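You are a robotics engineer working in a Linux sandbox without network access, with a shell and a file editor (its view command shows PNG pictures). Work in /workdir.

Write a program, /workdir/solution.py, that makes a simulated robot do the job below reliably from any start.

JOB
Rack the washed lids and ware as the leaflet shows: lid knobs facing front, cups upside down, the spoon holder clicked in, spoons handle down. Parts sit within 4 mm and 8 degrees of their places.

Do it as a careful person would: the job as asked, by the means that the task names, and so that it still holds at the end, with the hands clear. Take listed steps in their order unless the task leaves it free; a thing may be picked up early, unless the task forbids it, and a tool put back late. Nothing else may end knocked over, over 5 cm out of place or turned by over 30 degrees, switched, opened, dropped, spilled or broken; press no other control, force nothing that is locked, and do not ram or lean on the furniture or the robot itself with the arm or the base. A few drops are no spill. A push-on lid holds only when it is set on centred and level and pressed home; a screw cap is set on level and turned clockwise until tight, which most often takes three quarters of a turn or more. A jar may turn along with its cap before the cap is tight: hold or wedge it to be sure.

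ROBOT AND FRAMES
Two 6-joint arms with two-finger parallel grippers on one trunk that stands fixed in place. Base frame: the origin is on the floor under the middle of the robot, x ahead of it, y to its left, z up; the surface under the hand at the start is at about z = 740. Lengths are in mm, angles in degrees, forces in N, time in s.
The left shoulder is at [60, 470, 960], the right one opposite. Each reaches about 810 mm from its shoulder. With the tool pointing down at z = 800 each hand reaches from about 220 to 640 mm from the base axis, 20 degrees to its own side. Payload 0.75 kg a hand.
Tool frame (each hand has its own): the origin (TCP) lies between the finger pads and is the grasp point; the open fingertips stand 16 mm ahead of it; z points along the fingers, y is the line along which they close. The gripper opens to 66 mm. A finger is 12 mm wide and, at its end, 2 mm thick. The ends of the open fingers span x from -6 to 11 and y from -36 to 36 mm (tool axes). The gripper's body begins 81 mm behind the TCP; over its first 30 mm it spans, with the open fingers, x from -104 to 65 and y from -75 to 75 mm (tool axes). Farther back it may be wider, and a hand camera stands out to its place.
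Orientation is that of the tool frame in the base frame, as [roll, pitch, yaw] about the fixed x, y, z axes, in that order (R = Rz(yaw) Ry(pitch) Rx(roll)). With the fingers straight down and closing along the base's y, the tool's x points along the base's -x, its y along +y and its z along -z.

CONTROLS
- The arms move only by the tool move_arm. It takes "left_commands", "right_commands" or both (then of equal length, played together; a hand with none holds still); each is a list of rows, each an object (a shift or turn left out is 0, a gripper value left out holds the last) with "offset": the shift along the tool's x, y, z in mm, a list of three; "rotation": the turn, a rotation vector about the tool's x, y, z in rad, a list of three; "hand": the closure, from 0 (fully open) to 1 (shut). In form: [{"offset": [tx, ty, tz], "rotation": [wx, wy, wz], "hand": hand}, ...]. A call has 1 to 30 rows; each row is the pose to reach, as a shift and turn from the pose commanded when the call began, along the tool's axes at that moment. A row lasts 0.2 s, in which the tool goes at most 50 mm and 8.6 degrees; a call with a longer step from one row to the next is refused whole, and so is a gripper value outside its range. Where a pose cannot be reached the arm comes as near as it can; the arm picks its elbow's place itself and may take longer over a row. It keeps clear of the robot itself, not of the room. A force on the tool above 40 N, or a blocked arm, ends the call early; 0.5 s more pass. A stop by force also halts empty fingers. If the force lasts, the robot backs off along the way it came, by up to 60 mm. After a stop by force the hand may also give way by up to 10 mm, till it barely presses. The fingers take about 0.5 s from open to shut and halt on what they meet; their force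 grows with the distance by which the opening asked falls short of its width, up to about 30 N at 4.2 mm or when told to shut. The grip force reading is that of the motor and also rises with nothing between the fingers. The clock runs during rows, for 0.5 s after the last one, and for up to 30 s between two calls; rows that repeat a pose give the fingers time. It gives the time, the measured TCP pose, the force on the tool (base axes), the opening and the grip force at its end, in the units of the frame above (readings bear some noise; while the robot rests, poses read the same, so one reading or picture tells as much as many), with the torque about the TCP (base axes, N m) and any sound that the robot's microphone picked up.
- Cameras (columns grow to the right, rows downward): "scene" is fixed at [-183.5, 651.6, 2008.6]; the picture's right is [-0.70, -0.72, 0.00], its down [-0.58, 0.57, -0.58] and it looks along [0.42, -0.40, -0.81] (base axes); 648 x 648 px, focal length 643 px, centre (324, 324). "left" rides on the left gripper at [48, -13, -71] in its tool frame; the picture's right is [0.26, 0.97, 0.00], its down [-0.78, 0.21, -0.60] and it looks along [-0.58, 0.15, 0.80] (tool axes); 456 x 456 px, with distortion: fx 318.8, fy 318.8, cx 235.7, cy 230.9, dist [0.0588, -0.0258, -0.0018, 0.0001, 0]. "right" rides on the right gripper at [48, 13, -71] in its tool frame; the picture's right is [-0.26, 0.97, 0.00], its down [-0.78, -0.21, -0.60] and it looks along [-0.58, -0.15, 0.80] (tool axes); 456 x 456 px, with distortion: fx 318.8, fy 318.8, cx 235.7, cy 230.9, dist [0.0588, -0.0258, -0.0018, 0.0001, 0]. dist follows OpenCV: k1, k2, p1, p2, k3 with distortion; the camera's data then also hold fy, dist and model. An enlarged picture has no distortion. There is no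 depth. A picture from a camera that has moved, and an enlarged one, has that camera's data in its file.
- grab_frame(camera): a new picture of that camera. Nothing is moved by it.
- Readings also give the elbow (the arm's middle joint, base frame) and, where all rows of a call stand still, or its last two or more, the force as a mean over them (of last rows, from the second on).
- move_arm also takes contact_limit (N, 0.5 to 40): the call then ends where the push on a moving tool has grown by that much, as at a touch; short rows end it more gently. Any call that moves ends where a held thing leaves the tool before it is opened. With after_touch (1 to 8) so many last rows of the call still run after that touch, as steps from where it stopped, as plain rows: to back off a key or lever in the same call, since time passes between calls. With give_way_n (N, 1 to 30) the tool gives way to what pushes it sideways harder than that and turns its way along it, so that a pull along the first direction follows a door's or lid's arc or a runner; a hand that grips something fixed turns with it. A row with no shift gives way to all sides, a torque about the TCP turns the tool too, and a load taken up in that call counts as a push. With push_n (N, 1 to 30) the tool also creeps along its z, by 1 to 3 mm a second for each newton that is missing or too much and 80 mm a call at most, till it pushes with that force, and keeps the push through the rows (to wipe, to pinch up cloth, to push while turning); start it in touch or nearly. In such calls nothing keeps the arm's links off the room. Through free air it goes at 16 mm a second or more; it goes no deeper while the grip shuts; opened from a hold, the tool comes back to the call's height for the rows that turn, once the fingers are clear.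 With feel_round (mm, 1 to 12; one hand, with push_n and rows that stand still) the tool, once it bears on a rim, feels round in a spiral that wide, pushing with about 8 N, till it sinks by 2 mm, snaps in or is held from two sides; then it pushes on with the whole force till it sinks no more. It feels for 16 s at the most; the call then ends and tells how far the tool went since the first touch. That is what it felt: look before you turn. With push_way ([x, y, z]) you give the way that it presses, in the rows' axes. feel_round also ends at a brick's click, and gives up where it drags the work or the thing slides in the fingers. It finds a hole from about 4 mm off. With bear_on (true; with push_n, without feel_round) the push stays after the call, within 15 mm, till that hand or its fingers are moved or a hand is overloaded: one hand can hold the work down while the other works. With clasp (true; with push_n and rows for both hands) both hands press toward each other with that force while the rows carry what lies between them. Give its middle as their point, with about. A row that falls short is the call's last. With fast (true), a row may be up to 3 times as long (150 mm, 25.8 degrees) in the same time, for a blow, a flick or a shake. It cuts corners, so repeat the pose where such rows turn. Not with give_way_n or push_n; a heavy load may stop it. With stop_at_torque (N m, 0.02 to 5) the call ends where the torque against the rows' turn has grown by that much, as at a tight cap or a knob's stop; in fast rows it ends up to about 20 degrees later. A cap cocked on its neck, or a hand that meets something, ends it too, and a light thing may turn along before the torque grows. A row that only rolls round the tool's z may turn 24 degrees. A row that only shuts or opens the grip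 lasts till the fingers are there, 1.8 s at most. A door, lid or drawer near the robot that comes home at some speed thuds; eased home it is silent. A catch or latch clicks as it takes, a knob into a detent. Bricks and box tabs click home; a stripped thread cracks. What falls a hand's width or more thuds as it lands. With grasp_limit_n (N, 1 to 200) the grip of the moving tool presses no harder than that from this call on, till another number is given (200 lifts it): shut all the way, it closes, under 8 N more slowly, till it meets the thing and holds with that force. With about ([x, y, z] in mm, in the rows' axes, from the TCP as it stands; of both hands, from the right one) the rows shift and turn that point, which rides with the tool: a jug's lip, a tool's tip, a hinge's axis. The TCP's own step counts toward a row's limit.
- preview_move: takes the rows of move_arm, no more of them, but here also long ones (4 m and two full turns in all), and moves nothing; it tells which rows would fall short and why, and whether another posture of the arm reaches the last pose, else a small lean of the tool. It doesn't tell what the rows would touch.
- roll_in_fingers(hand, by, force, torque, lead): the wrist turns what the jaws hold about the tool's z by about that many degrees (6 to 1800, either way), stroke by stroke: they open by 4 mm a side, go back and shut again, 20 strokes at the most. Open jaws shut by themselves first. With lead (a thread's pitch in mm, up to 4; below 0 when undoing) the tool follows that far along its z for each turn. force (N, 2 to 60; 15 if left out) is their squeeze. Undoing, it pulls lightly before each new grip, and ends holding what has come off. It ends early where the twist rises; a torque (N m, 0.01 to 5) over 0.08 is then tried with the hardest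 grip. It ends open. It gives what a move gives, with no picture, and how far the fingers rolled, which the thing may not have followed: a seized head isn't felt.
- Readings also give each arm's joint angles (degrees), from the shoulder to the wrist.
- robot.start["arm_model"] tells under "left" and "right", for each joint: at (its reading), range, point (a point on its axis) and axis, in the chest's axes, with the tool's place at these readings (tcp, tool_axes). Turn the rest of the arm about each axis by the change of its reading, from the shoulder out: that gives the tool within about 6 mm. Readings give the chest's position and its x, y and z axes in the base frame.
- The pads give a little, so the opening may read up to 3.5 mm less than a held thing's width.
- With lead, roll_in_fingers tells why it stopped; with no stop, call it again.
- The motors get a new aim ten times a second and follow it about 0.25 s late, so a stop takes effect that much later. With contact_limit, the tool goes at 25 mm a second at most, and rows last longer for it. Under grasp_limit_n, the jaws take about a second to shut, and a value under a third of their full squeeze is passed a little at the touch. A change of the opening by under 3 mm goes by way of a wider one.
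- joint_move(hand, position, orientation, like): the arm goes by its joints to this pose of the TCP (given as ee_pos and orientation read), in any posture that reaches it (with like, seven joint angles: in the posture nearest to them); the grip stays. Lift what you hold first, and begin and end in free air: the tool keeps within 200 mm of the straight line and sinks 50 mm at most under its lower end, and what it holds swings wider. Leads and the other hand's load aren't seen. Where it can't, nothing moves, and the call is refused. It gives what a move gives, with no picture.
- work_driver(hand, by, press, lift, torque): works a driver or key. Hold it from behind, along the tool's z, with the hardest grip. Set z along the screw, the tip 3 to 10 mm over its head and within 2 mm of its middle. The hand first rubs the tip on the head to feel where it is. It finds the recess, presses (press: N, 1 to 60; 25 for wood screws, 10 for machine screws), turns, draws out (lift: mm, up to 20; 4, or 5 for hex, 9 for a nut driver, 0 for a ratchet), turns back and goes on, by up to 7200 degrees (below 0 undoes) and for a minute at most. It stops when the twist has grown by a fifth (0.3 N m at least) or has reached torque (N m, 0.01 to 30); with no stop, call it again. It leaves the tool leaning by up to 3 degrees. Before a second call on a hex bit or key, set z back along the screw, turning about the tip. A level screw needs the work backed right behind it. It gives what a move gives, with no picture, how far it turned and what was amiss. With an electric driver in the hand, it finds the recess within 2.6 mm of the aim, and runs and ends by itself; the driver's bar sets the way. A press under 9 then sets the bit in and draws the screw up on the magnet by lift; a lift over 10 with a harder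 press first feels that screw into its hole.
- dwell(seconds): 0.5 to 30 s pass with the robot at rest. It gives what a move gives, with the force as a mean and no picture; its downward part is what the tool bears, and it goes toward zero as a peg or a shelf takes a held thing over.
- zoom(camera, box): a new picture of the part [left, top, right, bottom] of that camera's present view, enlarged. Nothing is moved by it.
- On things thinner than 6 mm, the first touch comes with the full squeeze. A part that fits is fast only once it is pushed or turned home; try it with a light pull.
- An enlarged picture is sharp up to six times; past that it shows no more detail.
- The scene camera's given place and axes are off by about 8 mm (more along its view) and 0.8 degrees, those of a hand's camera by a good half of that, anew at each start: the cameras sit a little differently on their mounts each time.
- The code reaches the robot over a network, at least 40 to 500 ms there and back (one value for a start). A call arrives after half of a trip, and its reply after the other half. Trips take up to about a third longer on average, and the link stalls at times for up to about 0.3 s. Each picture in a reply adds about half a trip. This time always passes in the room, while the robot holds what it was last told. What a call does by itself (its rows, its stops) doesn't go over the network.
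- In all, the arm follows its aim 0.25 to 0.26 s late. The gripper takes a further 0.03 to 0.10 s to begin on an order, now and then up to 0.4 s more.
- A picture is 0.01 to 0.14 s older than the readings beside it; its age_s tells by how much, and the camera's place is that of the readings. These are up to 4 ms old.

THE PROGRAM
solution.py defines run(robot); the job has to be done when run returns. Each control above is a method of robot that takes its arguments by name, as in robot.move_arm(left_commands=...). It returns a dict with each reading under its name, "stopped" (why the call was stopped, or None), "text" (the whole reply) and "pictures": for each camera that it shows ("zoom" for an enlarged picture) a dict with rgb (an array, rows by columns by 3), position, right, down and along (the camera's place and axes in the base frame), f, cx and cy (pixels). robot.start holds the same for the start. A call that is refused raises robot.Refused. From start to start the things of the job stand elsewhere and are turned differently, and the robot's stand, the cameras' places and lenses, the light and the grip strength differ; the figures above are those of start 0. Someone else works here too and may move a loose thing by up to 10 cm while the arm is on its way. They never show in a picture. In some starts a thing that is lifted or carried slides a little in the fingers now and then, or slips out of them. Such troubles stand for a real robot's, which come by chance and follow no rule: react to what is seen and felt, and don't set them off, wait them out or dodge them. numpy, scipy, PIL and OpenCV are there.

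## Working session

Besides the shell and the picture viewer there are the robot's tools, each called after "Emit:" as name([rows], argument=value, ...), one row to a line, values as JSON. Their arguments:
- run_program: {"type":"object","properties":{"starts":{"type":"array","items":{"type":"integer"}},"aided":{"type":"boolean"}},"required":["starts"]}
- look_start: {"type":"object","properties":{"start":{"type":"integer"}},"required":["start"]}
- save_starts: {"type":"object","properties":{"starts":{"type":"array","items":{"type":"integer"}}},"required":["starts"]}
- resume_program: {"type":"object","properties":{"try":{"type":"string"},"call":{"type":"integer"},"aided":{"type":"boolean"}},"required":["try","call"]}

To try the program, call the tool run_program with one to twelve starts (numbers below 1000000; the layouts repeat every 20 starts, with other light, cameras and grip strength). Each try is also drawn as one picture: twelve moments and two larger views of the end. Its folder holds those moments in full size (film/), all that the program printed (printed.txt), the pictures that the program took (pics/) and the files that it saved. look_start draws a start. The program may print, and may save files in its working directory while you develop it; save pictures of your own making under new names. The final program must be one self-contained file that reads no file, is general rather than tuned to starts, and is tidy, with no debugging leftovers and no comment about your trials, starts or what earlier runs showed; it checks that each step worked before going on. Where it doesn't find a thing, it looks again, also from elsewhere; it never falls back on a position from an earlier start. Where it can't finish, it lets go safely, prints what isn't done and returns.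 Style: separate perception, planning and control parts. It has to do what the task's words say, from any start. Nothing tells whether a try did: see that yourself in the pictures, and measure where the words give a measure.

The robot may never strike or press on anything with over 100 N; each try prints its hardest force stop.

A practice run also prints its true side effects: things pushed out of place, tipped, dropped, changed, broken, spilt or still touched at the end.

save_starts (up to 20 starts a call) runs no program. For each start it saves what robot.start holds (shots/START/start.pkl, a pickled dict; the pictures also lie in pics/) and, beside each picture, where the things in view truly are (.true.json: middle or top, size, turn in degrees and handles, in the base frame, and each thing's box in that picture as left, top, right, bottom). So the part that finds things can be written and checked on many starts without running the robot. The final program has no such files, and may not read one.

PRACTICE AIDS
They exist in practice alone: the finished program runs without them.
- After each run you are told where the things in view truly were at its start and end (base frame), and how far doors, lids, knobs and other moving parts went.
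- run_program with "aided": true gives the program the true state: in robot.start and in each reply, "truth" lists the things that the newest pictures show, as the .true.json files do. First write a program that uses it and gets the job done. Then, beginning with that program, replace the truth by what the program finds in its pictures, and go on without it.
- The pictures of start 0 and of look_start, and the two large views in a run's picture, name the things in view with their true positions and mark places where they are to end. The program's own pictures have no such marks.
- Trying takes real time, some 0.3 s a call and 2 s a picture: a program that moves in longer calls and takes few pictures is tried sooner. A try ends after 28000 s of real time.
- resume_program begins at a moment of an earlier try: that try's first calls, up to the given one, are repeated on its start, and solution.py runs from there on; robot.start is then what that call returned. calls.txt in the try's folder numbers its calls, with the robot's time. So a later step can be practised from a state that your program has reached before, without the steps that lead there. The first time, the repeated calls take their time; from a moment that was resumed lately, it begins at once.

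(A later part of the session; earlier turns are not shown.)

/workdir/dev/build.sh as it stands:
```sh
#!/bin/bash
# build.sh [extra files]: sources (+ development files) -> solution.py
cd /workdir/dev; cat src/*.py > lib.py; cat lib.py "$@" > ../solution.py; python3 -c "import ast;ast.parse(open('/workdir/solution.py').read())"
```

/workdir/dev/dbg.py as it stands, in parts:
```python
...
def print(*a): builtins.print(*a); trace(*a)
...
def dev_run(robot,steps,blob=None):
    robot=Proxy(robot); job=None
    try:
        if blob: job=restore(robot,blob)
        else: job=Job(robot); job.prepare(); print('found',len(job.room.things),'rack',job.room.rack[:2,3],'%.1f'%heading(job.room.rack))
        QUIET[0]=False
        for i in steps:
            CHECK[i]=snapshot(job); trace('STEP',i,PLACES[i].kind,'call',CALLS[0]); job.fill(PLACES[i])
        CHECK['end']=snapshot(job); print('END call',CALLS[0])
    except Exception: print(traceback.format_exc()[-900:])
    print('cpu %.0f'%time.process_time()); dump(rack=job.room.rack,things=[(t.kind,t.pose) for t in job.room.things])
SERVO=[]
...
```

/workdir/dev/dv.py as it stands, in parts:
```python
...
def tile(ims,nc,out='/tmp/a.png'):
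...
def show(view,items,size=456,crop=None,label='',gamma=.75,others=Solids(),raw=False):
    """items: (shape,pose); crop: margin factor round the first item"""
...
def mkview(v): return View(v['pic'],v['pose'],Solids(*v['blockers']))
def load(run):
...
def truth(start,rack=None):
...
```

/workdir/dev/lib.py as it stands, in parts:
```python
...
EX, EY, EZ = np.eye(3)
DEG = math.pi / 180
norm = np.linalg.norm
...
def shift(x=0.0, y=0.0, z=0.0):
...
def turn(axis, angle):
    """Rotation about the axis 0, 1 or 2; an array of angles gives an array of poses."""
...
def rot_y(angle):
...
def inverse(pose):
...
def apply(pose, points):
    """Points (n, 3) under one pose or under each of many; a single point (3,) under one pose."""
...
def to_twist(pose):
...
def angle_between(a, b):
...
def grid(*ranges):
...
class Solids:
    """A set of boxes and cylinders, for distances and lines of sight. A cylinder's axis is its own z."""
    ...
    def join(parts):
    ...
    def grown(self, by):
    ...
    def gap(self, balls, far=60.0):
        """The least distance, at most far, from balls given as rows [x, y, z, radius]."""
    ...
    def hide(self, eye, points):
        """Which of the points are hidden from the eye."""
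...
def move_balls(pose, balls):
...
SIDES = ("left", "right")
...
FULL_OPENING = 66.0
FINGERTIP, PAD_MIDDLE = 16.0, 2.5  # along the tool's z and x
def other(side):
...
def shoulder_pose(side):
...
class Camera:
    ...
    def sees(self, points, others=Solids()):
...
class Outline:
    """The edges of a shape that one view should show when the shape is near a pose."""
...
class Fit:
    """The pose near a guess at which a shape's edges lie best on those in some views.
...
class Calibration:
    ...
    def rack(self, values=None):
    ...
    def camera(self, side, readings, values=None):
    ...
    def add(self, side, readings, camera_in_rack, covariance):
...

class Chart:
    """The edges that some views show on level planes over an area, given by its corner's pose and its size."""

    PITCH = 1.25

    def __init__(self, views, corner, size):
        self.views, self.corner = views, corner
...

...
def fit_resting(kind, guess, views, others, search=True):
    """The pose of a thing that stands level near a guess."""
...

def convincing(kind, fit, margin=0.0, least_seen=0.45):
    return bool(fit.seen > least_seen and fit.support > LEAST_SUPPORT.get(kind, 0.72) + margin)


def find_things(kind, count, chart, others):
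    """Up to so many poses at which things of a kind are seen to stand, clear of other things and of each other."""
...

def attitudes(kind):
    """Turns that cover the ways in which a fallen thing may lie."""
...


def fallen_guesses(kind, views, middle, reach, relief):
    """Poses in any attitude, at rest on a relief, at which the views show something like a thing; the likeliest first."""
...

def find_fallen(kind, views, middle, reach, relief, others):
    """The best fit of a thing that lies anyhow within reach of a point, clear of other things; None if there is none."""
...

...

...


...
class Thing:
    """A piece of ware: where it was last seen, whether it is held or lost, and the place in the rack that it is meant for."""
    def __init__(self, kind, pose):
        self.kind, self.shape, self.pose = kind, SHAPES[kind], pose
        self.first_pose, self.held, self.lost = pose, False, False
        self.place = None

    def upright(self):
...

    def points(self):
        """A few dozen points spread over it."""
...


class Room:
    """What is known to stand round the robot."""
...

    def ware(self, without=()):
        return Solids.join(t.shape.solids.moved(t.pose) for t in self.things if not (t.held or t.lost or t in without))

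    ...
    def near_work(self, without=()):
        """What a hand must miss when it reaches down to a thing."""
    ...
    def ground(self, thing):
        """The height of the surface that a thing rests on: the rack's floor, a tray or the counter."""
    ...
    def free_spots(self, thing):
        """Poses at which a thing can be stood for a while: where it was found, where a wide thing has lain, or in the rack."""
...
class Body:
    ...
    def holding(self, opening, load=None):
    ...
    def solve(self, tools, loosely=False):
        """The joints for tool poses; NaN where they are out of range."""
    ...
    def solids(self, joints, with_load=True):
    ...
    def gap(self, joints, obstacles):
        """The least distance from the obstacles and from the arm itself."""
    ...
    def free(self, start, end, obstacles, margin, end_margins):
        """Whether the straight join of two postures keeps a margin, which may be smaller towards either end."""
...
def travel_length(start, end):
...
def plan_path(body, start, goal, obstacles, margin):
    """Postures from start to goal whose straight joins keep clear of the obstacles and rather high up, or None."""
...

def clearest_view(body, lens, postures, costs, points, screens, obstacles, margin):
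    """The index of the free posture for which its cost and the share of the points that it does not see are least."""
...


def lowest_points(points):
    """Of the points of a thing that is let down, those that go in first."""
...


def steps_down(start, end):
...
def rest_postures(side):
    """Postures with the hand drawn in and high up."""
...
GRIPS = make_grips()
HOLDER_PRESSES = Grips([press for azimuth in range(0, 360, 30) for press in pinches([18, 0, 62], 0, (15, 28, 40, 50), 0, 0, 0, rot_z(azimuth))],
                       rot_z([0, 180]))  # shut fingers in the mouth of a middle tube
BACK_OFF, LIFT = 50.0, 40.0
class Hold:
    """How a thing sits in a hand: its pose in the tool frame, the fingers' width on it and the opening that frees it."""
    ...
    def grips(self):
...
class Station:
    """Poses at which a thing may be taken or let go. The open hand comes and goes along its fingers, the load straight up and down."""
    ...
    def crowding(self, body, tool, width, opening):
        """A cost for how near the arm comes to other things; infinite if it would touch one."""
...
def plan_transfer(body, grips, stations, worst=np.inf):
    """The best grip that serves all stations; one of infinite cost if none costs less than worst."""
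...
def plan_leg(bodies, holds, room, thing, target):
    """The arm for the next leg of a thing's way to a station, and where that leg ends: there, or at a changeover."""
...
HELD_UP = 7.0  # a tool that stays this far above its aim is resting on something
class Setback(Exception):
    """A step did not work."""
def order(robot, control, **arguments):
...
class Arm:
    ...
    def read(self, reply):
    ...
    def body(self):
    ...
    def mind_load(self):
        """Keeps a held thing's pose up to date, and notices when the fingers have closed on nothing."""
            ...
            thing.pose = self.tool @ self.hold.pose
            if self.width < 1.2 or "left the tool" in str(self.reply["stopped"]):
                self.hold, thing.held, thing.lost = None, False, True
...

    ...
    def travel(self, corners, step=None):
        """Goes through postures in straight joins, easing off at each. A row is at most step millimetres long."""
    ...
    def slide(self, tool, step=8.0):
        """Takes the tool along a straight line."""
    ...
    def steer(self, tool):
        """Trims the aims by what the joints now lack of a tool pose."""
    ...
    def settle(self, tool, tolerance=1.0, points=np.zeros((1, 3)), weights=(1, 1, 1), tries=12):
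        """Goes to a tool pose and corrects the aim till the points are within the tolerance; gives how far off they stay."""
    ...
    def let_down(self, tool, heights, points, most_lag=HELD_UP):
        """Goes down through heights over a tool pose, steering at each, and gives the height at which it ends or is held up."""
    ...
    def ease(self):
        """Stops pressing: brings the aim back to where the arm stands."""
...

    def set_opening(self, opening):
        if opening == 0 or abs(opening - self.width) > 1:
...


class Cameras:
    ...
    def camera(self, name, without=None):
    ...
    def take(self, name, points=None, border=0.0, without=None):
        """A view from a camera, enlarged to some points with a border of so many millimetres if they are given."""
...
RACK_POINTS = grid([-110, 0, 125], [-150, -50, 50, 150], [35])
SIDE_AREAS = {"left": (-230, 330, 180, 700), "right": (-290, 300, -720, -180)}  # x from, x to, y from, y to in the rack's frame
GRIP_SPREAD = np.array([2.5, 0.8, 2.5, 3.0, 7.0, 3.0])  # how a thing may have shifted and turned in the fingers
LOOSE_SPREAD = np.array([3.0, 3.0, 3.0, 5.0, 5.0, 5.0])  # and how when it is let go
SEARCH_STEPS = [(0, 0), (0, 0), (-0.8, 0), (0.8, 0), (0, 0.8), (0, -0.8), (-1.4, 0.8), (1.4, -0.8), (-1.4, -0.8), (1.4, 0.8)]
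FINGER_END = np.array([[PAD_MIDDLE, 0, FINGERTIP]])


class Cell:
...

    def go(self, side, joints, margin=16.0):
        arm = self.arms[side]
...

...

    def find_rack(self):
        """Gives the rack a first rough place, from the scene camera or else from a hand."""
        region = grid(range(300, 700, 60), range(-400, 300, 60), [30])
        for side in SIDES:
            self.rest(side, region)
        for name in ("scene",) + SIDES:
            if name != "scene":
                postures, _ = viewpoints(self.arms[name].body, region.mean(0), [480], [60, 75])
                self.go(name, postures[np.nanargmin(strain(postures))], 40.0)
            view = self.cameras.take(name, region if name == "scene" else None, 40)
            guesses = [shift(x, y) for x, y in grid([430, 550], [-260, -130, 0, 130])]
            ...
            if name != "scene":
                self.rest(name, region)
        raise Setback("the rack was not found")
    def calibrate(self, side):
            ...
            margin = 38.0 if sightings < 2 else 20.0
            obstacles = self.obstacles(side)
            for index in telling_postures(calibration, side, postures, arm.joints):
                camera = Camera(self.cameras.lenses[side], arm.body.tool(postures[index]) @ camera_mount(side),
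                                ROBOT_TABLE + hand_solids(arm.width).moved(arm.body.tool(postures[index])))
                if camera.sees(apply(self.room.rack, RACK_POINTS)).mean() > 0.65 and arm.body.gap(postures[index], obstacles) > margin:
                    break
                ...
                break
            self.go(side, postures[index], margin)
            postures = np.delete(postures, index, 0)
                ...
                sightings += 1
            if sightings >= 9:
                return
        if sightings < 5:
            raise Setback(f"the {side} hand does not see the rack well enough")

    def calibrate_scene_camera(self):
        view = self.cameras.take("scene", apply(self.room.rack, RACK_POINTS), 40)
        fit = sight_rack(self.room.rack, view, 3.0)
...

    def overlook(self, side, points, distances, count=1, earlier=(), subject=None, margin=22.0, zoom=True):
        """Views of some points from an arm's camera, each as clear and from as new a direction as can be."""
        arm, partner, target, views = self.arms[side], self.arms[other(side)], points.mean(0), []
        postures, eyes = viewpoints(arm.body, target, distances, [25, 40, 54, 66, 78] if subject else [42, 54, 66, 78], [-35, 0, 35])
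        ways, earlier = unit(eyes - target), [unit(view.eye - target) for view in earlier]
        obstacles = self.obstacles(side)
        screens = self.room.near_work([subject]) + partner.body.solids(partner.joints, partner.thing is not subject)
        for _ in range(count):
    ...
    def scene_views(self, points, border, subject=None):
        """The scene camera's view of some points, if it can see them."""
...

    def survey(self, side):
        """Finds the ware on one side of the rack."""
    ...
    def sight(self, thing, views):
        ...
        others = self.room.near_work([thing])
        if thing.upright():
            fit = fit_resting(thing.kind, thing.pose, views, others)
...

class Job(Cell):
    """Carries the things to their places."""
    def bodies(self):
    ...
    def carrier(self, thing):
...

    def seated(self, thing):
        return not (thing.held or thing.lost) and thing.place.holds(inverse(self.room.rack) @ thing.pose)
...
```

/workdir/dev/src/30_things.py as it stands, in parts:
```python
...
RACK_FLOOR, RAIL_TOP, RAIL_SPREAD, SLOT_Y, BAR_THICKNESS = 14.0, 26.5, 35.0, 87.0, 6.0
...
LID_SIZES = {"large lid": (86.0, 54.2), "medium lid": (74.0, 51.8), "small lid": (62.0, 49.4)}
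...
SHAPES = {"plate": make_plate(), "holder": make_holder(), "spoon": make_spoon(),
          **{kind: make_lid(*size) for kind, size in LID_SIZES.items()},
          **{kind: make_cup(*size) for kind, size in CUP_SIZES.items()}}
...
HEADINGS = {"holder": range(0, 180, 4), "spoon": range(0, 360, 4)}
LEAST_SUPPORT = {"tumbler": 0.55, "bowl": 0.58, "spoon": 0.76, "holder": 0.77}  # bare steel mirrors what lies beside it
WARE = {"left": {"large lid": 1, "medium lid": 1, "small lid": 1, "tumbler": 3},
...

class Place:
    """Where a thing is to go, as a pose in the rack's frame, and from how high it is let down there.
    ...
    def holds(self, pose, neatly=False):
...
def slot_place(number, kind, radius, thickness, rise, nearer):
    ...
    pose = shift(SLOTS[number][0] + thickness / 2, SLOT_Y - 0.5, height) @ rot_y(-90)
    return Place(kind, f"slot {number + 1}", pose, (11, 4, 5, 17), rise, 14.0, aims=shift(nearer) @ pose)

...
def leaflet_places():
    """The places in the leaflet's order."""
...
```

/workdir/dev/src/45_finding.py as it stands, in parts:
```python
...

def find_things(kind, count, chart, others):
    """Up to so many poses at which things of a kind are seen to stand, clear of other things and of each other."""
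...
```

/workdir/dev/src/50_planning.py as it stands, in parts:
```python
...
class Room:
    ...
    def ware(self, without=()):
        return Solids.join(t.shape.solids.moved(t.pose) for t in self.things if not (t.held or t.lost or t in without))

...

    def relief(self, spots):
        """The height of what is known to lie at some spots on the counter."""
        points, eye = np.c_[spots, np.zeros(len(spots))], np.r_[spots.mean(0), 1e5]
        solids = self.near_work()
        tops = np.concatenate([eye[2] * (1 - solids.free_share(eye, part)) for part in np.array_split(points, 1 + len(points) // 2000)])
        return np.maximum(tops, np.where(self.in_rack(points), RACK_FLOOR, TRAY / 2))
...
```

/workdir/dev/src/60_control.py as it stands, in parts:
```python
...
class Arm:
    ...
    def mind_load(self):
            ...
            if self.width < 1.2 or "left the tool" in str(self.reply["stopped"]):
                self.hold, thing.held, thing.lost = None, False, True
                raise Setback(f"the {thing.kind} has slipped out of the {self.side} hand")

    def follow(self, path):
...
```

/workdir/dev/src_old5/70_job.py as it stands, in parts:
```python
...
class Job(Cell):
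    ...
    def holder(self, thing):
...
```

```bash
cd /workdir/dev; cp -r src src_old6; python3 - <<'E'
import re
p='src/70_job.py'; s=open(p).read()
def rep(a,b,cnt=1):
    global s
    assert s.count(a)==cnt,(a,s.count(a)); s=s.replace(a,b)
def between_(a,b,new):
    global s
    i=s.index(a); j=s.index(b,i) if b else len(s); s=s[:i]+new+s[j:]

between_('    def go(self','    def find_rack','''    def go(self, side, joints, margin=28.0):
        """Takes an arm to a posture, with less of a margin only where there is no other way."""
        arm = self.arms[side]
        if np.isnan(joints).any():
            raise Setback(f"the {side} arm cannot reach that far")
        if travel_length(arm.joints, joints) > 10:
            paths = (plan_path(arm.body, arm.joints, joints, self.obstacles(side), share * margin) for share in (1.0, 0.6, 0.3))
            corners = next(filter(None, paths), None)
            if corners is None:
                raise Setback(f"the {side} arm finds no free way")
            arm.travel(corners)

    def rest(self, side, points):
        """Draws an arm back to where it hides least of some points from the scene camera."""
        arm, postures = self.arms[side], rest_postures(side)
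        hidden = [arm.body.solids(joints).grown(15).hide(self.cameras.scene_pose[:3, 3], points).mean() for joints in postures]
        self.go(side, postures[np.argmin(hidden + travel_length(arm.joints, postures) / 20000)])

    def rack_points(self):
        return apply(self.room.rack or np.eye(4), RACK_POINTS)

    def withdraw(self, side):
        """Takes a hand away from whatever it is near: a load goes straight up, empty fingers go back along themselves."""
        arm = self.arms[side]
        for _ in range(3):
            if arm.body.gap(arm.joints, self.obstacles(side)) < 12:
                arm.ease()
                arm.slide(shift(z=28) @ arm.tool if arm.hold else arm.tool @ shift(z=-25))

    def recover(self, trouble):
        """After a step has gone wrong: finds out what the hands still hold, and gets them clear."""
        print(f"Trouble: {trouble}.")
        for step, side in itertools.product((self.feel, self.withdraw, self.stand_by), SIDES):
            try:
                step(side)
            except TROUBLES as further:
                print(f"Trouble: {further}.")

    def feel(self, side):
        self.arms[side].pause()

    def stand_by(self, side):
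        if not self.arms[side].hold:
            self.rest(side, self.work_area())

    def persist(self, step, *arguments):
        """Does a step, and tries again if it goes wrong."""
        for _ in range(2):
            try:
                return step(*arguments)
            except TROUBLES as trouble:
                self.recover(trouble)
        return step(*arguments)

''')
rep('''    def rack_points(self):
        return apply(self.room.rack or np.eye(4), RACK_POINTS)
''','''    def work_area(self):
        """Points spread over the rack, or over where it may stand."""
        return RACK_REGION if self.room.rack is None else apply(self.room.rack, RACK_POINTS)
''')
rep('SIDE_AREAS =','RACK_REGION = grid(range(300, 700, 60), range(-400, 300, 60), [30])  # where it may stand\nSIDE_AREAS =')
rep('FINGER_END = np.array([[PAD_MIDDLE, 0, FINGERTIP]])','FINGER_END = np.array([[PAD_MIDDLE, 0, FINGERTIP]])\nTROUBLES = (Setback, ValueError)  # a step that did not work, or a picture or a posture that makes no sense')
rep('''        region = grid(range(300, 700, 60), range(-400, 300, 60), [30])
        for side in SIDES:
            self.rest(side, region)''','''        for side in SIDES:
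            self.rest(side, RACK_REGION)''')
rep('region.mean(0)','RACK_REGION.mean(0)'); rep('name, region if','name, RACK_REGION if'); rep('self.rest(name, region)','self.rest(name, RACK_REGION)')
rep('''            if sightings >= 9:
                return
        if sightings < 5:''','''            if sightings >= 9:
                break
        self.stand_by(side)
        if sightings < 5:''')
rep('self.go(side, postures[index], margin)','self.go(side, postures[index], max(margin, 28.0))')
rep('camera.sees(apply(self.room.rack, RACK_POINTS))','camera.sees(self.work_area())')
rep('self.cameras.take("scene", apply(self.room.rack, RACK_POINTS), 40)','self.cameras.take("scene", self.work_area(), 40)')
rep('subject=None, margin=22.0, zoom=True):','subject=None, keep_out=Solids(), zoom=True):')
rep('''        arm, partner, target, views = self.arms[side], self.arms[other(side)], points.mean(0), []
''','''        arm, partner, target, views = self.arms[side], self.arms[other(side)], points.mean(0), []
        obstacles = self.obstacles(side) + keep_out.grown(18)
        if not arm.hold and arm.body.holding(FULL_OPENING).gap(arm.joints, obstacles) > 4:
            arm.set_opening(FULL_OPENING)
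''')
rep('''        obstacles = self.obstacles(side)
        screens =''','''        screens =''')
rep('points, screens, obstacles, margin)','points, screens, obstacles, 24.0)')

between_('    def survey(self','class Job','''    def survey(self, side, kinds):
        """Finds what is still missing of some kinds of ware, on one side of the rack."""
        x0, x1, y0, y1 = SIDE_AREAS[side]
        points = apply(self.room.rack, grid(np.linspace(x0, x1, 5), np.linspace(y0, y1, 5), [30]))
        self.rest(side, points)
        views = self.scene_views(points, 10)
        for parts in ((points[:15], points[10:]), (points[0::5], points[4::5], points[20:]), (points[1::5], points[3::5])):
            for part in parts:
                views += self.overlook(side, part, [340, 400], 2 if len(part) > 5 else 1, zoom=False)
            chart = Chart(views, self.room.rack @ shift(x0 - 60, y0 - 40), (x1 - x0 + 100, y1 - y0 + 80))
            for kind in filter(self.room.missing, kinds):
                self.room.things += [Thing(kind, pose) for pose in find_things(kind, self.room.missing(kind), chart, self.room.near_work())]
            if not any(map(self.room.missing, kinds)):
                break
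        self.stand_by(side)

    def prepare(self):
        """Finds the rack, the robot's own errors and the ware."""
        self.persist(self.find_rack)
        for side in SIDES:
            self.persist(self.calibrate, side)
        self.calibrate_scene_camera()
        for side in SIDES:
            self.persist(self.survey, side, LIKELY_WARE[side])
        for side in SIDES:
            if any(map(self.room.missing, LIKELY_WARE[other(side)])):
                self.persist(self.survey, side, LIKELY_WARE[other(side)])
        self.room.surveyed = True

    def sight(self, thing, views):
        """Updates a resting thing's pose, and tells whether the views show it there or near by. The first view is the newest."""
        fit = fit_unmoved(thing.kind, thing.pose, views, self.room.near_work([thing]))
        if convincing(thing.kind, fit, 0.06) and fit.supports.get(0, 1.0) > LEAST_SUPPORT.get(thing.kind, USUAL_SUPPORT) - 0.1:
            thing.pose = fit.pose
            return True
        return False

    def track(self, thing, views):
        """Looks for a standing thing round its last place, and tells whether it was found."""
        corner = shift(thing.pose[0, 3] - 220, thing.pose[1, 3] - 220)
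        poses = find_things(thing.kind, 1, Chart(views, corner, (440, 440)), self.room.near_work([thing]))
        thing.pose = poses[0] if poses else thing.pose
        return bool(poses)

    def look_over(self, side, thing):
        """Finds a resting thing anew, and its neighbours with it, since someone may have moved them."""
        views = self.overlook(side, thing.points(), [240, 300], 1, subject=thing, zoom=False) + self.scene_views(thing.points(), 130)
        for neighbour in self.room.loose_near(thing):
            fit = fit_resting(neighbour.kind, neighbour.pose, views, self.room.near_work([neighbour]), search=False)
            if fit.seen > 0.7 and not convincing(neighbour.kind, fit, -0.08):
                self.track(neighbour, views)
        if not self.sight(thing, views):
            views += self.overlook(side, thing.points(), [300, 360], 1, views, zoom=False)
            thing.lost = not (thing.upright() and self.track(thing, views) or self.sight(thing, views))
        if thing.lost:
            raise Setback(f"the {thing.kind} is not where it was")
        return views

    def seek(self, thing):
        """Looks for a thing that has been moved or has fallen, from ever more sides and ever farther off."""
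        middle, views = thing.pose[:3, 3] * [1, 1, 0], []
        sides = sorted(SIDES, key=lambda side: norm(shoulder_pose(side)[:2, 3] - middle[:2]))
        for side, reach in zip(sides + sides[:1], (150, 150, 300)):
            points = middle + grid(*2 * [np.linspace(-0.7 * reach, 0.7 * reach, 4)], [25])
            for arm_side in SIDES:
                self.rest(arm_side, points)
            views += self.scene_views(points, 60) + self.overlook(side, points, [150 + reach, 230 + reach], 3, views, zoom=False)
            pose = find_lost(thing.kind, thing.pose, views, reach, self.room.relief, self.room.near_work())
            if pose is not None:
                thing.pose, thing.lost = pose, False
                return True
        return False

    def check_grip(self, side, views):
        """Measures how a held thing sits in the fingers, and tells whether the views show it."""
        arm, hold = self.arms[side], self.arms[side].hold
        pose = find_held(hold.thing.kind, arm.tool @ hold.pose, arm.tool @ shift(PAD_MIDDLE, 0, 8), views, self.room.near_work())
        if pose is not None:
            hold.pose, hold.thing.pose = inverse(arm.tool) @ pose, pose
        return pose is not None

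    def glance(self, side, thing):
        """Views of a thing that is at one hand: from that hand and from the scene camera."""
        return [self.cameras.take(side, without=thing)] + self.scene_views(thing.points(), 25, thing)

    def watch(self, side, thing, tools=(), earlier=()):
        """The same views, and one from the other hand, which goes to where it sees the thing and is clear of some tool poses."""
        arm, views = self.arms[side], self.glance(side, thing)
        postures = [arm.joints] + [arm.body.solve(tool, loosely=True) for tool in tools]
        keep_out = Solids.join(arm.body.solids(joints) for joints in postures if not np.isnan(joints).any())
        return views + self.overlook(other(side), thing.points(), [230, 320, 420], 1, [views[0], *earlier], thing, keep_out)

    def watch_again(self, side, thing):
        """Views from both hands as they stand; the scene camera stands in if the other hand does not see the thing."""
        points = thing.points()
        if self.cameras.camera(other(side), thing).sees(points, self.room.near_work([thing])).mean() < 0.2:
            return self.glance(side, thing)
        return [self.cameras.take(side, without=thing), self.cameras.take(other(side), points, 25, thing)]

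    def inspect(self, side, thing):
        """Measures how a thing has come to rest."""
        views = self.watch(side, thing)
        for scale in (1.0, 2.5):
            fit = Fit(thing.shape, thing.pose, scale * LOOSE_SPREAD, views, self.room.near_work([thing]))
            if convincing(thing.kind, fit, 0.06):
                thing.pose = fit.pose
                return
        thing.lost = True

    def review(self):
        """Looks the whole rack over, in case a later step has upset an earlier one."""
        for side in SIDES:
            self.stand_by(side)
        views = self.scene_views(self.work_area(), 90)
        for side in SIDES:
            views += self.overlook(side, self.work_area() + 30 * EZ, [300, 360], 2, views, zoom=False)
            self.stand_by(side)
        for thing in [thing for thing in self.room.things if thing.place and not thing.lost]:
            fit = Fit(thing.shape, thing.pose, LOOSE_SPREAD / 2, views, self.room.near_work([thing]))
            if convincing(thing.kind, fit, least_seen=1.0):
                thing.pose = fit.pose
            thing.lost = fit.seen > 1.0 and not convincing(thing.kind, fit, -0.15)


''')

between_('    def seated(self',None,'''    def seated(self, thing, neatly=False):
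        return not (thing.held or thing.lost) and thing.place.holds(inverse(self.room.rack) @ thing.pose, neatly)

    def filled(self, place):
        thing = self.room.meant_for(place)
        return bool(thing) and self.seated(thing) and (thing.kind != "holder" or thing.snapped)

    def lift(self, thing):
        """How far a thing has to be raised to come free."""
        if thing.held:
            return 0.0
        near = norm(apply(inverse(self.room.rack), thing.pose[:3, 3]) - thing.place.pose[:3, 3]) < 30
        return thing.place.rise if near else LIFT

    def approach(self, side, thing, end, start=None):
        """Brings an open hand in front of a thing, looks once more, and gives the grip to take."""
        arm, giver = self.arms[side], self.carrier(thing)
        views = [] if giver else self.look_over(side, thing)
        for _ in range(4):
            expected = thing.pose
            obstacles = start.obstacles if giver else self.room.near_work([thing])
            grip = plan_transfer(arm.body, GRIPS[thing.kind], [Station(expected, obstacles, self.lift(thing)), end])
            if grip.tools is None:
                raise Setback(f"the {side} hand finds no grip on the {thing.kind}")
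            arm.set_opening(grip.opening)
            self.go(side, arm.body.solve(grip.tools[0] @ shift(z=-BACK_OFF)))
            if giver:
                if not self.check_grip(giver, self.glance(giver, thing) + [self.cameras.take(side, without=thing)]):
                    raise Setback(f"the {thing.kind} is not seen in the {giver} hand")
            elif not self.sight(thing, [self.cameras.take(side)] + views):
                views = self.look_over(side, thing)
                if norm(thing.pose[:3, 3] - expected[:3, 3]) < 3:
                    self.go(side, arm.body.solve(grip.tools[0] @ shift(z=-BACK_OFF)))
            tool = thing.pose @ inverse(expected) @ grip.tools[0]
            if norm(tool[:3, 3] - grip.tools[0][:3, 3]) < 6 and norm(arm.tool[:3, 3] - tool[:3, 3]) < BACK_OFF + 20:
                return (tool if giver else above(tool, self.room.ground(thing) - 0.5)), grip
        raise Setback(f"the {thing.kind} does not stay where it is")

    def reach(self, side, tool):
        """Brings the open fingers in along their own axis."""
        arm = self.arms[side]
        for back in (14.0, 5.0):
            arm.slide(tool @ shift(z=-back))
            arm.steer(tool @ shift(z=-back))
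        if arm.settle(tool, 1.0, FINGER_END) > 3.5:
            raise Setback(f"the {side} hand does not get to its grip")

    def pick(self, side, thing, end, start=None):
        """Takes a thing up, or over from the other hand, in a grip that also serves at the station end."""
        arm, giver, lift = self.arms[side], self.carrier(thing), self.lift(thing)
        tool, grip = self.approach(side, thing, end, start)
        self.reach(side, tool)
        arm.set_opening(0.0)
        width = arm.width
        if not max(grip.width - 5.0, 1.2) < width < grip.width + 2.5:
            arm.set_opening(grip.opening)
            raise Setback(f"the fingers closed to {width:.0f} mm, which is not the {thing.kind}")
        arm.hold, thing.held, thing.snapped = Hold(thing, inverse(tool) @ thing.pose, width, grip.opening), True, False
        if giver:
            self.let_go(giver)
        if lift:
            arm.slide(shift(z=lift) @ tool)
        self.check_grip(side, self.glance(side, thing))

    def let_go(self, side):
        arm, hold = self.arms[side], self.arms[side].hold
        tool, arm.hold = arm.tool, None
        hold.thing.held = self.carrier(hold.thing) is not None
        arm.set_opening(hold.opening)
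        arm.slide(tool @ shift(z=-BACK_OFF))

    def carry(self, side, station):
        """Takes a held thing to just over a station, and gives the pose that it is to have there."""
        arm = self.arms[side]
        transfer = plan_transfer(arm.body, arm.hold.grips(), [station])
        if transfer.tools is None:
            raise Setback(f"the {side} hand cannot put the {arm.thing.kind} down as it holds it")
        self.go(side, arm.body.solve(shift(z=station.rise) @ transfer.tools[0]))
        return transfer.tools[0] @ arm.hold.pose

    def take_aim(self, side, goal, station, views):
        """Measures anew how a thing is held. That has to be known, and to leave the hand room at the thing's goal."""
        arm, hold = self.arms[side], self.arms[side].hold
        planned = goal @ inverse(hold.pose)
        if not self.check_grip(side, views):
            if not self.check_grip(side, self.watch(side, hold.thing, [planned, planned @ shift(z=-BACK_OFF)], views)):
                self.put_away(side)
                raise Setback(f"the {hold.thing.kind} was not seen in the {side} hand")
        tool = goal @ inverse(hold.pose)
        if abs(to_twist(inverse(planned) @ tool)).max() > 4 and station.crowding(arm.body, tool, hold.width, hold.opening) == np.inf:
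            raise Setback(f"the {hold.thing.kind} has slid in the {side} hand")

    def set_down(self, side, goal, station):
        """Lets a held thing down to a pose. Where it catches on the way, it is raised, looked at and tried again."""
        arm, hold, place = self.arms[side], self.arms[side].hold, station.place
        entry, seated = (place.entry, place.seated) if place else (6.0, 5.0)
        foot = apply(inverse(goal), lowest_points(apply(goal, hold.thing.shape.balls[:, :3])))

        def aim(aside):
            return shift(*aside, 0) @ goal @ inverse(hold.pose), apply(hold.pose, foot)

        tool, height = aim((0, 0))[0], station.rise
        self.take_aim(side, goal, station, self.watch(side, hold.thing, [tool, tool @ shift(z=-BACK_OFF)]))
        for attempt, aside in enumerate(SEARCH_STEPS):
            tool, points = aim(aside)
            arm.settle(shift(z=height) @ tool, 0.8 if height <= entry + 4 else 1.2, points, (1, 1, 0.3))
            if height > entry + 4:
                height = arm.let_down(tool, steps_down(height, entry), points)
                if height < entry + HELD_UP:
                    self.check_grip(side, self.watch_again(side, hold.thing))
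                    (tool, points), height = aim(aside), entry
                    arm.settle(shift(z=entry) @ tool, 0.8, points, (1, 1, 0.3))
            if height <= entry + 4:
                height = arm.let_down(tool, steps_down(height, max(seated - 4.5, 0.3)), points)
            if height < seated:
                hold.thing.snapped = arm.snapped
                return
            arm.ease()
            height = entry if height < entry + 2 else min(height + 10, station.rise)
            arm.slide(shift(z=height + 1) @ tool)
            if attempt % 2 == 0:
                self.take_aim(side, goal, station, self.watch_again(side, hold.thing))
        raise Setback(f"the {hold.thing.kind} does not go down into its place")

    def put_away(self, side):
        """Lets a held thing down by feel, on a free spot if the hand can get to one, and lets go of it."""
        arm, thing = self.arms[side], self.arms[side].thing
        self.withdraw(side)
        station = Station(self.room.free_spots(thing) + [thing.first_pose], self.room.near_work([thing]), 70.0)
        if plan_transfer(arm.body, arm.hold.grips(), [station]).tools is not None:
            self.carry(side, station)
        height = move_balls(arm.tool, arm.body.front)[:, 2].min()
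        arm.let_down(shift(z=-height) @ arm.tool, steps_down(height, -4.0), FINGER_END)
        arm.ease()
        self.let_go(side)
        thing.lost = True

    def click_in(self, thing):
        """Presses on the holder's middle till it snaps into its seat."""
        station = Station(self.room.rack @ thing.place.pose, self.room.near_work([thing]), 20.0)
        presses = {side: plan_transfer(body, HOLDER_PRESSES, [station]) for side, body in self.bodies().items()}
        side = min(SIDES, key=lambda name: presses[name].cost)
        if presses[side].tools is None:
            raise Setback("no hand reaches the holder's middle")
        arm, tool = self.arms[side], presses[side].tools[0]
        self.rest(other(side), thing.points())
        arm.set_opening(0.0)
        self.go(side, arm.body.solve(shift(z=35) @ tool))
        arm.settle(shift(z=14) @ tool, 1.2, FINGER_END)
        arm.let_down(tool, np.arange(8, -34, -4), FINGER_END, 45.0)
        thing.snapped = arm.snapped
        arm.ease()
        arm.slide(shift(z=40) @ tool)
        arm.set_opening(FULL_OPENING)
        self.inspect(side, thing)
        thing.snapped |= self.seated(thing) and thing.pose[2, 3] < RACK_FLOOR + 1.5

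    def move_on(self, thing):
        """Takes a thing one leg on: to its place, or to where it can be taken anew."""
        target = self.station(thing, thing.place)
        side, end = plan_leg(self.bodies(), {name: arm.hold for name, arm in self.arms.items()}, self.room, thing, target)
        if side is None:
            if thing.held:
                self.put_away(self.carrier(thing))
            thing.lost = True
            raise Setback(f"there is no way to bring the {thing.kind} to its place")
        self.rest(other(side), thing.points())
        if not thing.held:
            self.pick(side, thing, end)
        goal = self.carry(side, end)
        if end.taker:
            self.pick(other(side), thing, target, end.taker)
            self.rest(side, thing.points())
            side, end = other(side), target
            goal = self.carry(side, end)
        self.set_down(side, goal, end)
        self.let_go(side)
        self.inspect(side, thing)

    def choose(self, place):
        """The thing for a place: of those that are left, the nearest. One that was not found before is looked for again."""
        for side in SIDES:
            if not (self.room.meant_for(place) or self.room.unassigned(place.kind)):
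                self.persist(self.survey, side, [place.kind])
        if not self.room.meant_for(place) and self.room.unassigned(place.kind):
            self.room.assign(min(self.room.unassigned(place.kind), key=lambda thing: thing.pose[0, 3]), place)
        return self.room.meant_for(place)

    def fill(self, place):
        """Brings a thing to a place, leg by leg. After a setback it goes on from where the thing then is."""
        thing, setbacks, touch_ups = self.choose(place), 0, 0
        for _ in range(12 if thing else 0):
            try:
                if thing.lost and not self.seek(thing):
                    return
                if not self.seated(thing, neatly=touch_ups < 2):
                    touch_ups += self.seated(thing)
                    self.move_on(thing)
                elif thing.kind == "holder" and not thing.snapped:
                    self.click_in(thing)
                else:
                    return
            except TROUBLES as trouble:
                self.recover(trouble)
                setbacks += 1
                if setbacks == 6:
                    break
        self.free_hands()

    def free_hands(self):
        for side in SIDES:
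            if self.arms[side].hold:
                self.persist(self.put_away, side)

    def work_through(self, places):
        """Fills the places that are still empty, in their order. Spoons need their holder."""
        for place in places:
            blocked = place.kind == "spoon" and not all(self.filled(seat) for seat in places if seat.kind == "holder")
            if not (self.filled(place) or blocked):
                self.fill(place)

    def finish(self):
        """Lets go of whatever is held and takes the hands clear."""
        self.free_hands()
        for side in SIDES:
            self.persist(self.stand_by, side)


def run(robot):
    job, places = Job(robot), leaflet_places()
    steps = (job.prepare, lambda: job.work_through(places), lambda: job.persist(job.review), lambda: job.work_through(places))
    try:
        try:
            for step in steps:
                step()
        finally:
            job.finish()
    except TROUBLES as trouble:
        print(f"Given up: {trouble}.")
    undone = [f"{place.kind} in {place.name}" for place in places if not job.filled(place)]
    print("Not done: " + ", ".join(undone) + "." if undone else "All the ware is in the rack.")
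''')
rep('''    steps = (job.prepare, lambda: job.work_through(places), lambda: job.persist(job.review), lambda: job.work_through(places))
    try:
        try:
            for step in steps:
                step()
        finally:''','''    try:
        try:
            job.prepare()
            job.work_through(places)
            job.persist(job.review)
            job.work_through(places)
        finally:''')
rep('''GRIP_SPREAD = np.array([2.5, 0.8, 2.5, 3.0, 7.0, 3.0])  # how a thing may have shifted and turned in the fingers
LOOSE_SPREAD = np.array([3.0, 3.0, 3.0, 5.0, 5.0, 5.0])  # and how when it is let go
''','')
rep('SEARCH_STEPS =','LIKELY_WARE = {"left": (*LID_SIZES, "tumbler"), "right": ("plate", "holder", "bowl", "spoon")}  # where to look first\nSEARCH_STEPS =')
open(p,'w').write(s)

p='src/30_things.py'; s=open(p).read()
between_('LEAST_SUPPORT =','class Place','''USUAL_SUPPORT = 0.72  # the share of a thing's edges that a picture has to show
LEAST_SUPPORT = {"tumbler": 0.55, "bowl": 0.58, "spoon": 0.76, "holder": 0.77}  # bare steel mirrors what lies beside it
WARE = {"plate": 1, "large lid": 1, "medium lid": 1, "small lid": 1, "holder": 1, "spoon": 4, "tumbler": 3, "bowl": 2}


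''')
rep('(11, 4, 5, 17)','(12, 4, 5, 19)')
open(p,'w').write(s)

p='src/45_finding.py'; s=open(p).read()
rep('class Chart:','''GRIP_SPREAD = np.array([2.5, 0.8, 2.5, 3.0, 7.0, 3.0])  # how a thing may have shifted and turned in the fingers
LOOSE_SPREAD = np.array([3.0, 3.0, 3.0, 5.0, 5.0, 5.0])  # and how when it is let go


class Chart:''')
rep('def convincing(','''def is_level(pose):
    return bool(pose[2, 2] > math.cos(2.5 * DEG))


def fit_unmoved(kind, guess, views, others):
    """The pose of a thing that rests about as it did."""
    return fit_resting(kind, guess, views, others) if is_level(guess) else Fit(SHAPES[kind], guess, LOOSE_SPREAD, views, others)


def convincing(''')
rep('LEAST_SUPPORT.get(kind, 0.72)','LEAST_SUPPORT.get(kind, USUAL_SUPPORT)')
rep('def attitudes(kind):','''def find_held(kind, guess, pads, views, others):
    """The pose of a thing that may have slid or swung between the pads, about whose y it can turn; None if it is not seen."""
    def fit(scale, swing):
        return Fit(SHAPES[kind], pads @ rot_y(swing) @ inverse(pads) @ guess, scale * GRIP_SPREAD, views, others, pads)

    fits = [fit(1.0, 0)]
    if not convincing(kind, fits[0], 0.1, 0.2):
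        fits.append(fit(2.5, 0))
    if not any(convincing(kind, found, 0.05, 0.2) for found in fits):
        fits += [found for found in (fit(2.5, swing) for swing in (-30, 30, -60, 60, -90, 90)) if convincing(kind, found, 0.1)]
    fits = [found for found in fits if convincing(kind, found, least_seen=0.2)]
    return max(fits, key=lambda found: found.score).pose if fits else None


def attitudes(kind):''')
between_('def find_fallen',None,'''def find_lost(kind, last, views, reach, relief, others):
    """The pose of a thing that lies anyhow within reach of its last pose, clear of other things; None if it is not seen."""
    shape, spread = SHAPES[kind], [5, 5, 6, 8, 8, 8]

    def ranked(fits):
        clear = [fit for fit in fits if fit.seen > 0.8 and others.gap(move_balls(fit.pose, shape.balls)) > -5]
        return sorted(clear, key=lambda fit: -fit.score)

    chart = Chart(views, shift(*last[:2, 3] - reach - 90), (2 * reach + 180,) * 2)
    fits = ranked([fit_resting(kind, pose, views, others) for pose in find_things(kind, 1, chart, others)]
                  + [Fit(shape, last, spread, views, others)])
    if not (fits and fits[0].support > 0.85):
        guesses = fallen_guesses(kind, views, last[:2, 3], reach, relief)[:40]
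        guesses = ranked(Fit(shape, guess, spread, views, others, search=False) for guess in guesses)[:5]
        fits = ranked(fits + [Fit(shape, guess.pose, spread, views, others) for guess in guesses])
    return next((fit.pose for fit in fits[:2] if convincing(kind, fit) and fit.support > 0.64), None)
''')
open(p,'w').write(s)

p='src/50_planning.py'; s=open(p).read()
between_('        self.first_pose, self.held','    def points(self)','''        self.first_pose, self.place = pose, None
        self.held, self.lost, self.snapped = False, False, False

''')
rep('''    def ware(self, without=()):''','''    def missing(self, kind):
        return WARE[kind] - sum(thing.kind == kind for thing in self.things)

    def unassigned(self, kind):
        return [thing for thing in self.things if thing.kind == kind and not thing.place]

    def meant_for(self, place):
        return next((thing for thing in self.things if thing.place is place), None)

    def assign(self, thing, place):
        thing.place = place
        if thing.kind in LID_SIZES:
            self.level_patches.append((thing.pose[:3, 3].copy(), LID_SIZES[thing.kind][0]))

    def loose_near(self, thing):
        """The things round one that are still waiting for their turn."""
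        return [t for t in self.things if not t.place and norm(t.pose[:3, 3] - thing.pose[:3, 3]) < 260]

    def ware(self, without=()):''')
rep('def lowest_points(points):','''def above(tool, ground):
    """A tool pose, raised as far as is needed to keep the fingertips out of the ground."""
    corners = apply(tool, grid([-2.5, 7.5], [0], [FINGERTIP]))
    return shift(z=max(ground - corners[:, 2].min(), 0)) @ tool


def lowest_points(points):''')
open(p,'w').write(s)

p='src/60_control.py'; s=open(p).read()
rep('''    def set_opening(self''','''    def pause(self):
        """Lets things come to rest, and takes fresh readings."""
        self.read(order(self.robot, "dwell", seconds=0.5))
        self.mind_load()

    def set_opening(self''')
rep('str(self.reply["stopped"]):','str(self.reply.get("stopped")):')
open(p,'w').write(s)
p='src/70_job.py'; s=open(p).read()
rep('thing.upright()','is_level(thing.pose)')
open(p,'w').write(s)
E
./build.sh; grep -n "upright()\|WARE\b\|WARE\[" src/*.py; python3 -m pyflakes lib.py 2>&1 | head
```

```text
src/30_things.py:192:WARE = {"plate": 1, "large lid": 1, "medium lid": 1, "small lid": 1, "holder": 1, "spoon": 4, "tumbler": 3, "bowl": 2}
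src/50_planning.py:39:        return WARE[kind] - sum(thing.kind == kind for thing in self.things)
src/70_job.py:10:LIKELY_WARE = {"left": (*LID_SIZES, "tumbler"), "right": ("plate", "holder", "bowl", "spoon")}  # where to look first
src/70_job.py:193:            self.persist(self.survey, side, LIKELY_WARE[side])
src/70_job.py:195:            if any(map(self.room.missing, LIKELY_WARE[other(side)])):
src/70_job.py:196:                self.persist(self.survey, side, LIKELY_WARE[other(side)])
python3.13: No module named pyflakes
```

```bash
cd /workdir/dev; python3 - <<'E'
def edit(p):
    global s,path
    path=p; s=open(p).read()
def save(): open(path,'w').write(s)
def rep(a,b,cnt=1):
    global s
    assert s.count(a)==cnt,(a,s.count(a)); s=s.replace(a,b)
def between_(a,b,new):
    global s
    i=s.index(a); j=s.index(b,i) if b else len(s); s=s[:i]+new+s[j:]
edit('src/70_job.py')
rep('TROUBLES = (Setback, ValueError)','TROUBLES = (Setback, ValueError, cv2.error)')
rep('''        for step, side in itertools.product((self.feel, self.withdraw, self.stand_by), SIDES):''','''        empty_first = sorted(SIDES, key=lambda side: bool(self.arms[side].hold))
        for step, side in itertools.product((self.feel, self.withdraw, self.stand_by), empty_first):''')
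between_('        views = self.overlook(side, thing.points(), [240, 300]','        if thing.lost:','''        earlier = self.scene_views(thing.points(), 40)
        views = self.overlook(side, thing.points(), [240, 300], 1, subject=thing, zoom=False) + earlier
        moved = [t for t in self.room.loose_near(thing) if is_gone(t.kind, t.pose, views[:1], self.room.near_work([t]))]
        if moved or not self.sight(thing, views):
            views = self.overlook(side, thing.points(), [320, 380], 2, zoom=False) + self.scene_views(thing.points(), 150)
            thing.lost = not (self.sight(thing, views) or self.track(thing, views))
            for neighbour in moved:
                self.track(neighbour, views)
''')
rep('''        poses = find_things(thing.kind, 1, Chart(views, corner, (440, 440)), self.room.near_work([thing]))
''','''        poses = find_things(thing.kind, 1, Chart(views, corner, (440, 440)), self.room.near_work([thing]))
''')
rep('''            pose = find_lost(thing.kind, thing.pose, views, reach, self.room.relief, self.room.near_work())''',
'''            pose = find_lost(thing.kind, thing.pose, views, reach, lambda spots: self.room.relief(spots, thing), self.room.near_work([thing]))''')
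between_('        views = [] if giver else self.look_over','    def reach(self','''        views, doubted = [] if giver else self.look_over(side, thing), None
        for _ in range(5):
            expected = thing.pose
            obstacles = start.obstacles if giver else self.room.near_work([thing])
            grip = plan_transfer(arm.body, GRIPS[thing.kind], [Station(expected, obstacles, self.lift(thing)), end])
            if grip.tools is None:
                raise Setback(f"the {side} hand finds no grip on the {thing.kind}")
            arm.set_opening(grip.opening)
            self.go(side, arm.body.solve(grip.tools[0] @ shift(z=-BACK_OFF)))
            if giver:
                if not self.check_grip(giver, self.glance(giver, thing) + [self.cameras.take(side, without=thing)]):
                    raise Setback(f"the {thing.kind} is not seen in the {giver} hand")
            elif not self.sight(thing, [self.cameras.take(side)] + views):
                if doubted is None or norm(doubted[:3, 3] - expected[:3, 3]) > 4:
                    views, doubted = self.look_over(side, thing), expected
                    continue
            tool = thing.pose @ inverse(expected) @ grip.tools[0]
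            if norm(tool[:3, 3] - grip.tools[0][:3, 3]) < 6:
                return (tool if giver else above(tool, self.room.ground(thing) - 0.5)), grip
        raise Setback(f"the {thing.kind} does not stay where it is")

''')
save()
edit('src/45_finding.py')
rep('def find_things(','''def is_gone(kind, pose, views, others):
    """Whether some views ought to show a standing thing at a pose, and do not."""
    fit = fit_resting(kind, pose, views, others, search=False)
    return fit.seen > 0.6 and not convincing(kind, fit, -0.1)


def find_things(''')
save()
edit('src/50_planning.py')
rep('if not (t.held or t.lost or t in without))','if not (t.held or t in without))')
rep('def relief(self, spots):\n        """The height of what is known to lie at some spots on the counter."""','def relief(self, spots, thing):\n        """The height of what lies at some spots on the counter, but for one thing."""')
rep('solids = self.near_work()\n','solids = self.near_work([thing])\n')
save()
edit('src/60_control.py')
rep('''                self.hold, thing.held, thing.lost = None, False, True
''','''                self.hold, thing.held, thing.lost = None, False, True
                thing.pose[2, 3] = min(thing.pose[2, 3], thing.first_pose[2, 3])
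''')
save()
E
./build.sh; cat d2.py | head -40; ls ../runs | tail -30
```

```text
from dv import *
for run in sys.argv[1:]:
    L=load(run); T,_=truth(L['start'],L['rack']); print(run); t=time.time(); others=(RACK.solids+BEHIND_RACK).moved(L['rack'])
    for side in SIDES:
        views=[mkview(L['views'][i]) for i in L['S'][side]]
        x0,x1,y0,y1=SIDE_AREAS[side]
        ch=Chart(views,L['rack']@shift(x0-60,y0-40),(x1-x0+100,y1-y0+80)); s=''
        for kind,n in WARE[side].items():
            P=find_things(kind,n,ch,others); s+=' '+kind[:2]
            for p in P:
                others=others+SHAPES[kind].solids.moved(p)
                d=min(((p[:3,3]-q[:3,3]) for k,q in T if k==kind),key=norm); s+=' %s'%(np.round(d,1) if norm(d)<10 else 'X')
            if len(P)<n: s+=' MISSING'
        print(s)
    print('%.0fs'%(time.time()-t))
005_start2
006_start0
007_start0
008_start0
009_start0
010_start15
010_start2
010_start31
010_start38
010_start65
010_start9
011_start3
012_start3
013_start3
014_start3
015_start3
015_start47
016_start3
017_start3
018_start3
019_start3
020_start3
021_start3
022_start3
023_start3
024_start3
025_start3
026_start3
027_start3
028_start3
```

```bash
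cd /workdir/dev; cat > f1.py <<'E'
from dv import *
import lib
# find_held on the swung tumbler
L=load('028'); f=L['fits'][43]; views=[mkview(L['views'][v]) for v in f['views']]; t=time.time()
p=find_held('tumbler',f['guess'],f['pivot'],views,Solids(*f['others'])); print('held',None if p is None else to_twist(inverse(f['pivot'])@p@inverse(f['guess'])@f['pivot']),'%.1fs'%(time.time()-t))
ims=[show(v,[(SHAPES['tumbler'],p if p is not None else f['guess'])],size=330,crop=1.6) for v in views]
L=load('010_start15'); T,_=truth(L['start'],L['rack'])
room=Room(); room.rack=L['rack']; room.things=[Thing(k,p) for k,p in T]
lib.find_things=lambda *a:[]
done=set()
for th in room.things:
    if th.kind in done: continue
    done.add(th.kind); side='left' if th.kind in LIKELY_WARE['left'] else 'right'
    views=[mkview(L['views'][i]) for i in L['S'][side]][:5]; t=time.time()
    p=find_lost(th.kind,shift(50,-60,0)@th.pose,views,150,lambda s:room.relief(s,th),room.near_work([th]))
    print(th.kind,None if p is None else (p[:3,3]-th.pose[:3,3],'%.1f'%angle_between(p[:3,2],EZ)),'%.0fs'%(time.time()-t),flush=True)
    if p is not None: ims.append(show(max(views,key=lambda v:len(Outline(th.shape,p,v,Solids()))),[(th.shape,p)],size=330,crop=1.6))
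tile(ims,5)
E
timeout 570 python3 f1.py
```

```text
held [ 0.13 -0.31 10.29  0.44 70.06  2.73] 2.7s
plate (array([ 1.41, -1.23, -0.62]), '0.0') 39s
large lid (array([-3.07, -1.21, -0.54]), '0.7') 52s
medium lid (array([-2.8 , -2.1 , -0.75]), '0.1') 49s
small lid (array([-3.5 , -2.12, -0.64]), '0.1') 49s
tumbler (array([-3.67, -0.56, -0.21]), '0.3') 37s
bowl (array([ 2.1 , -3.03,  0.16]), '0.2') 33s
spoon (array([129.43, -15.45,   2.42]), '174.0') 26s
holder (array([ 3.09, -2.51, -0.48]), '0.4') 41s
```

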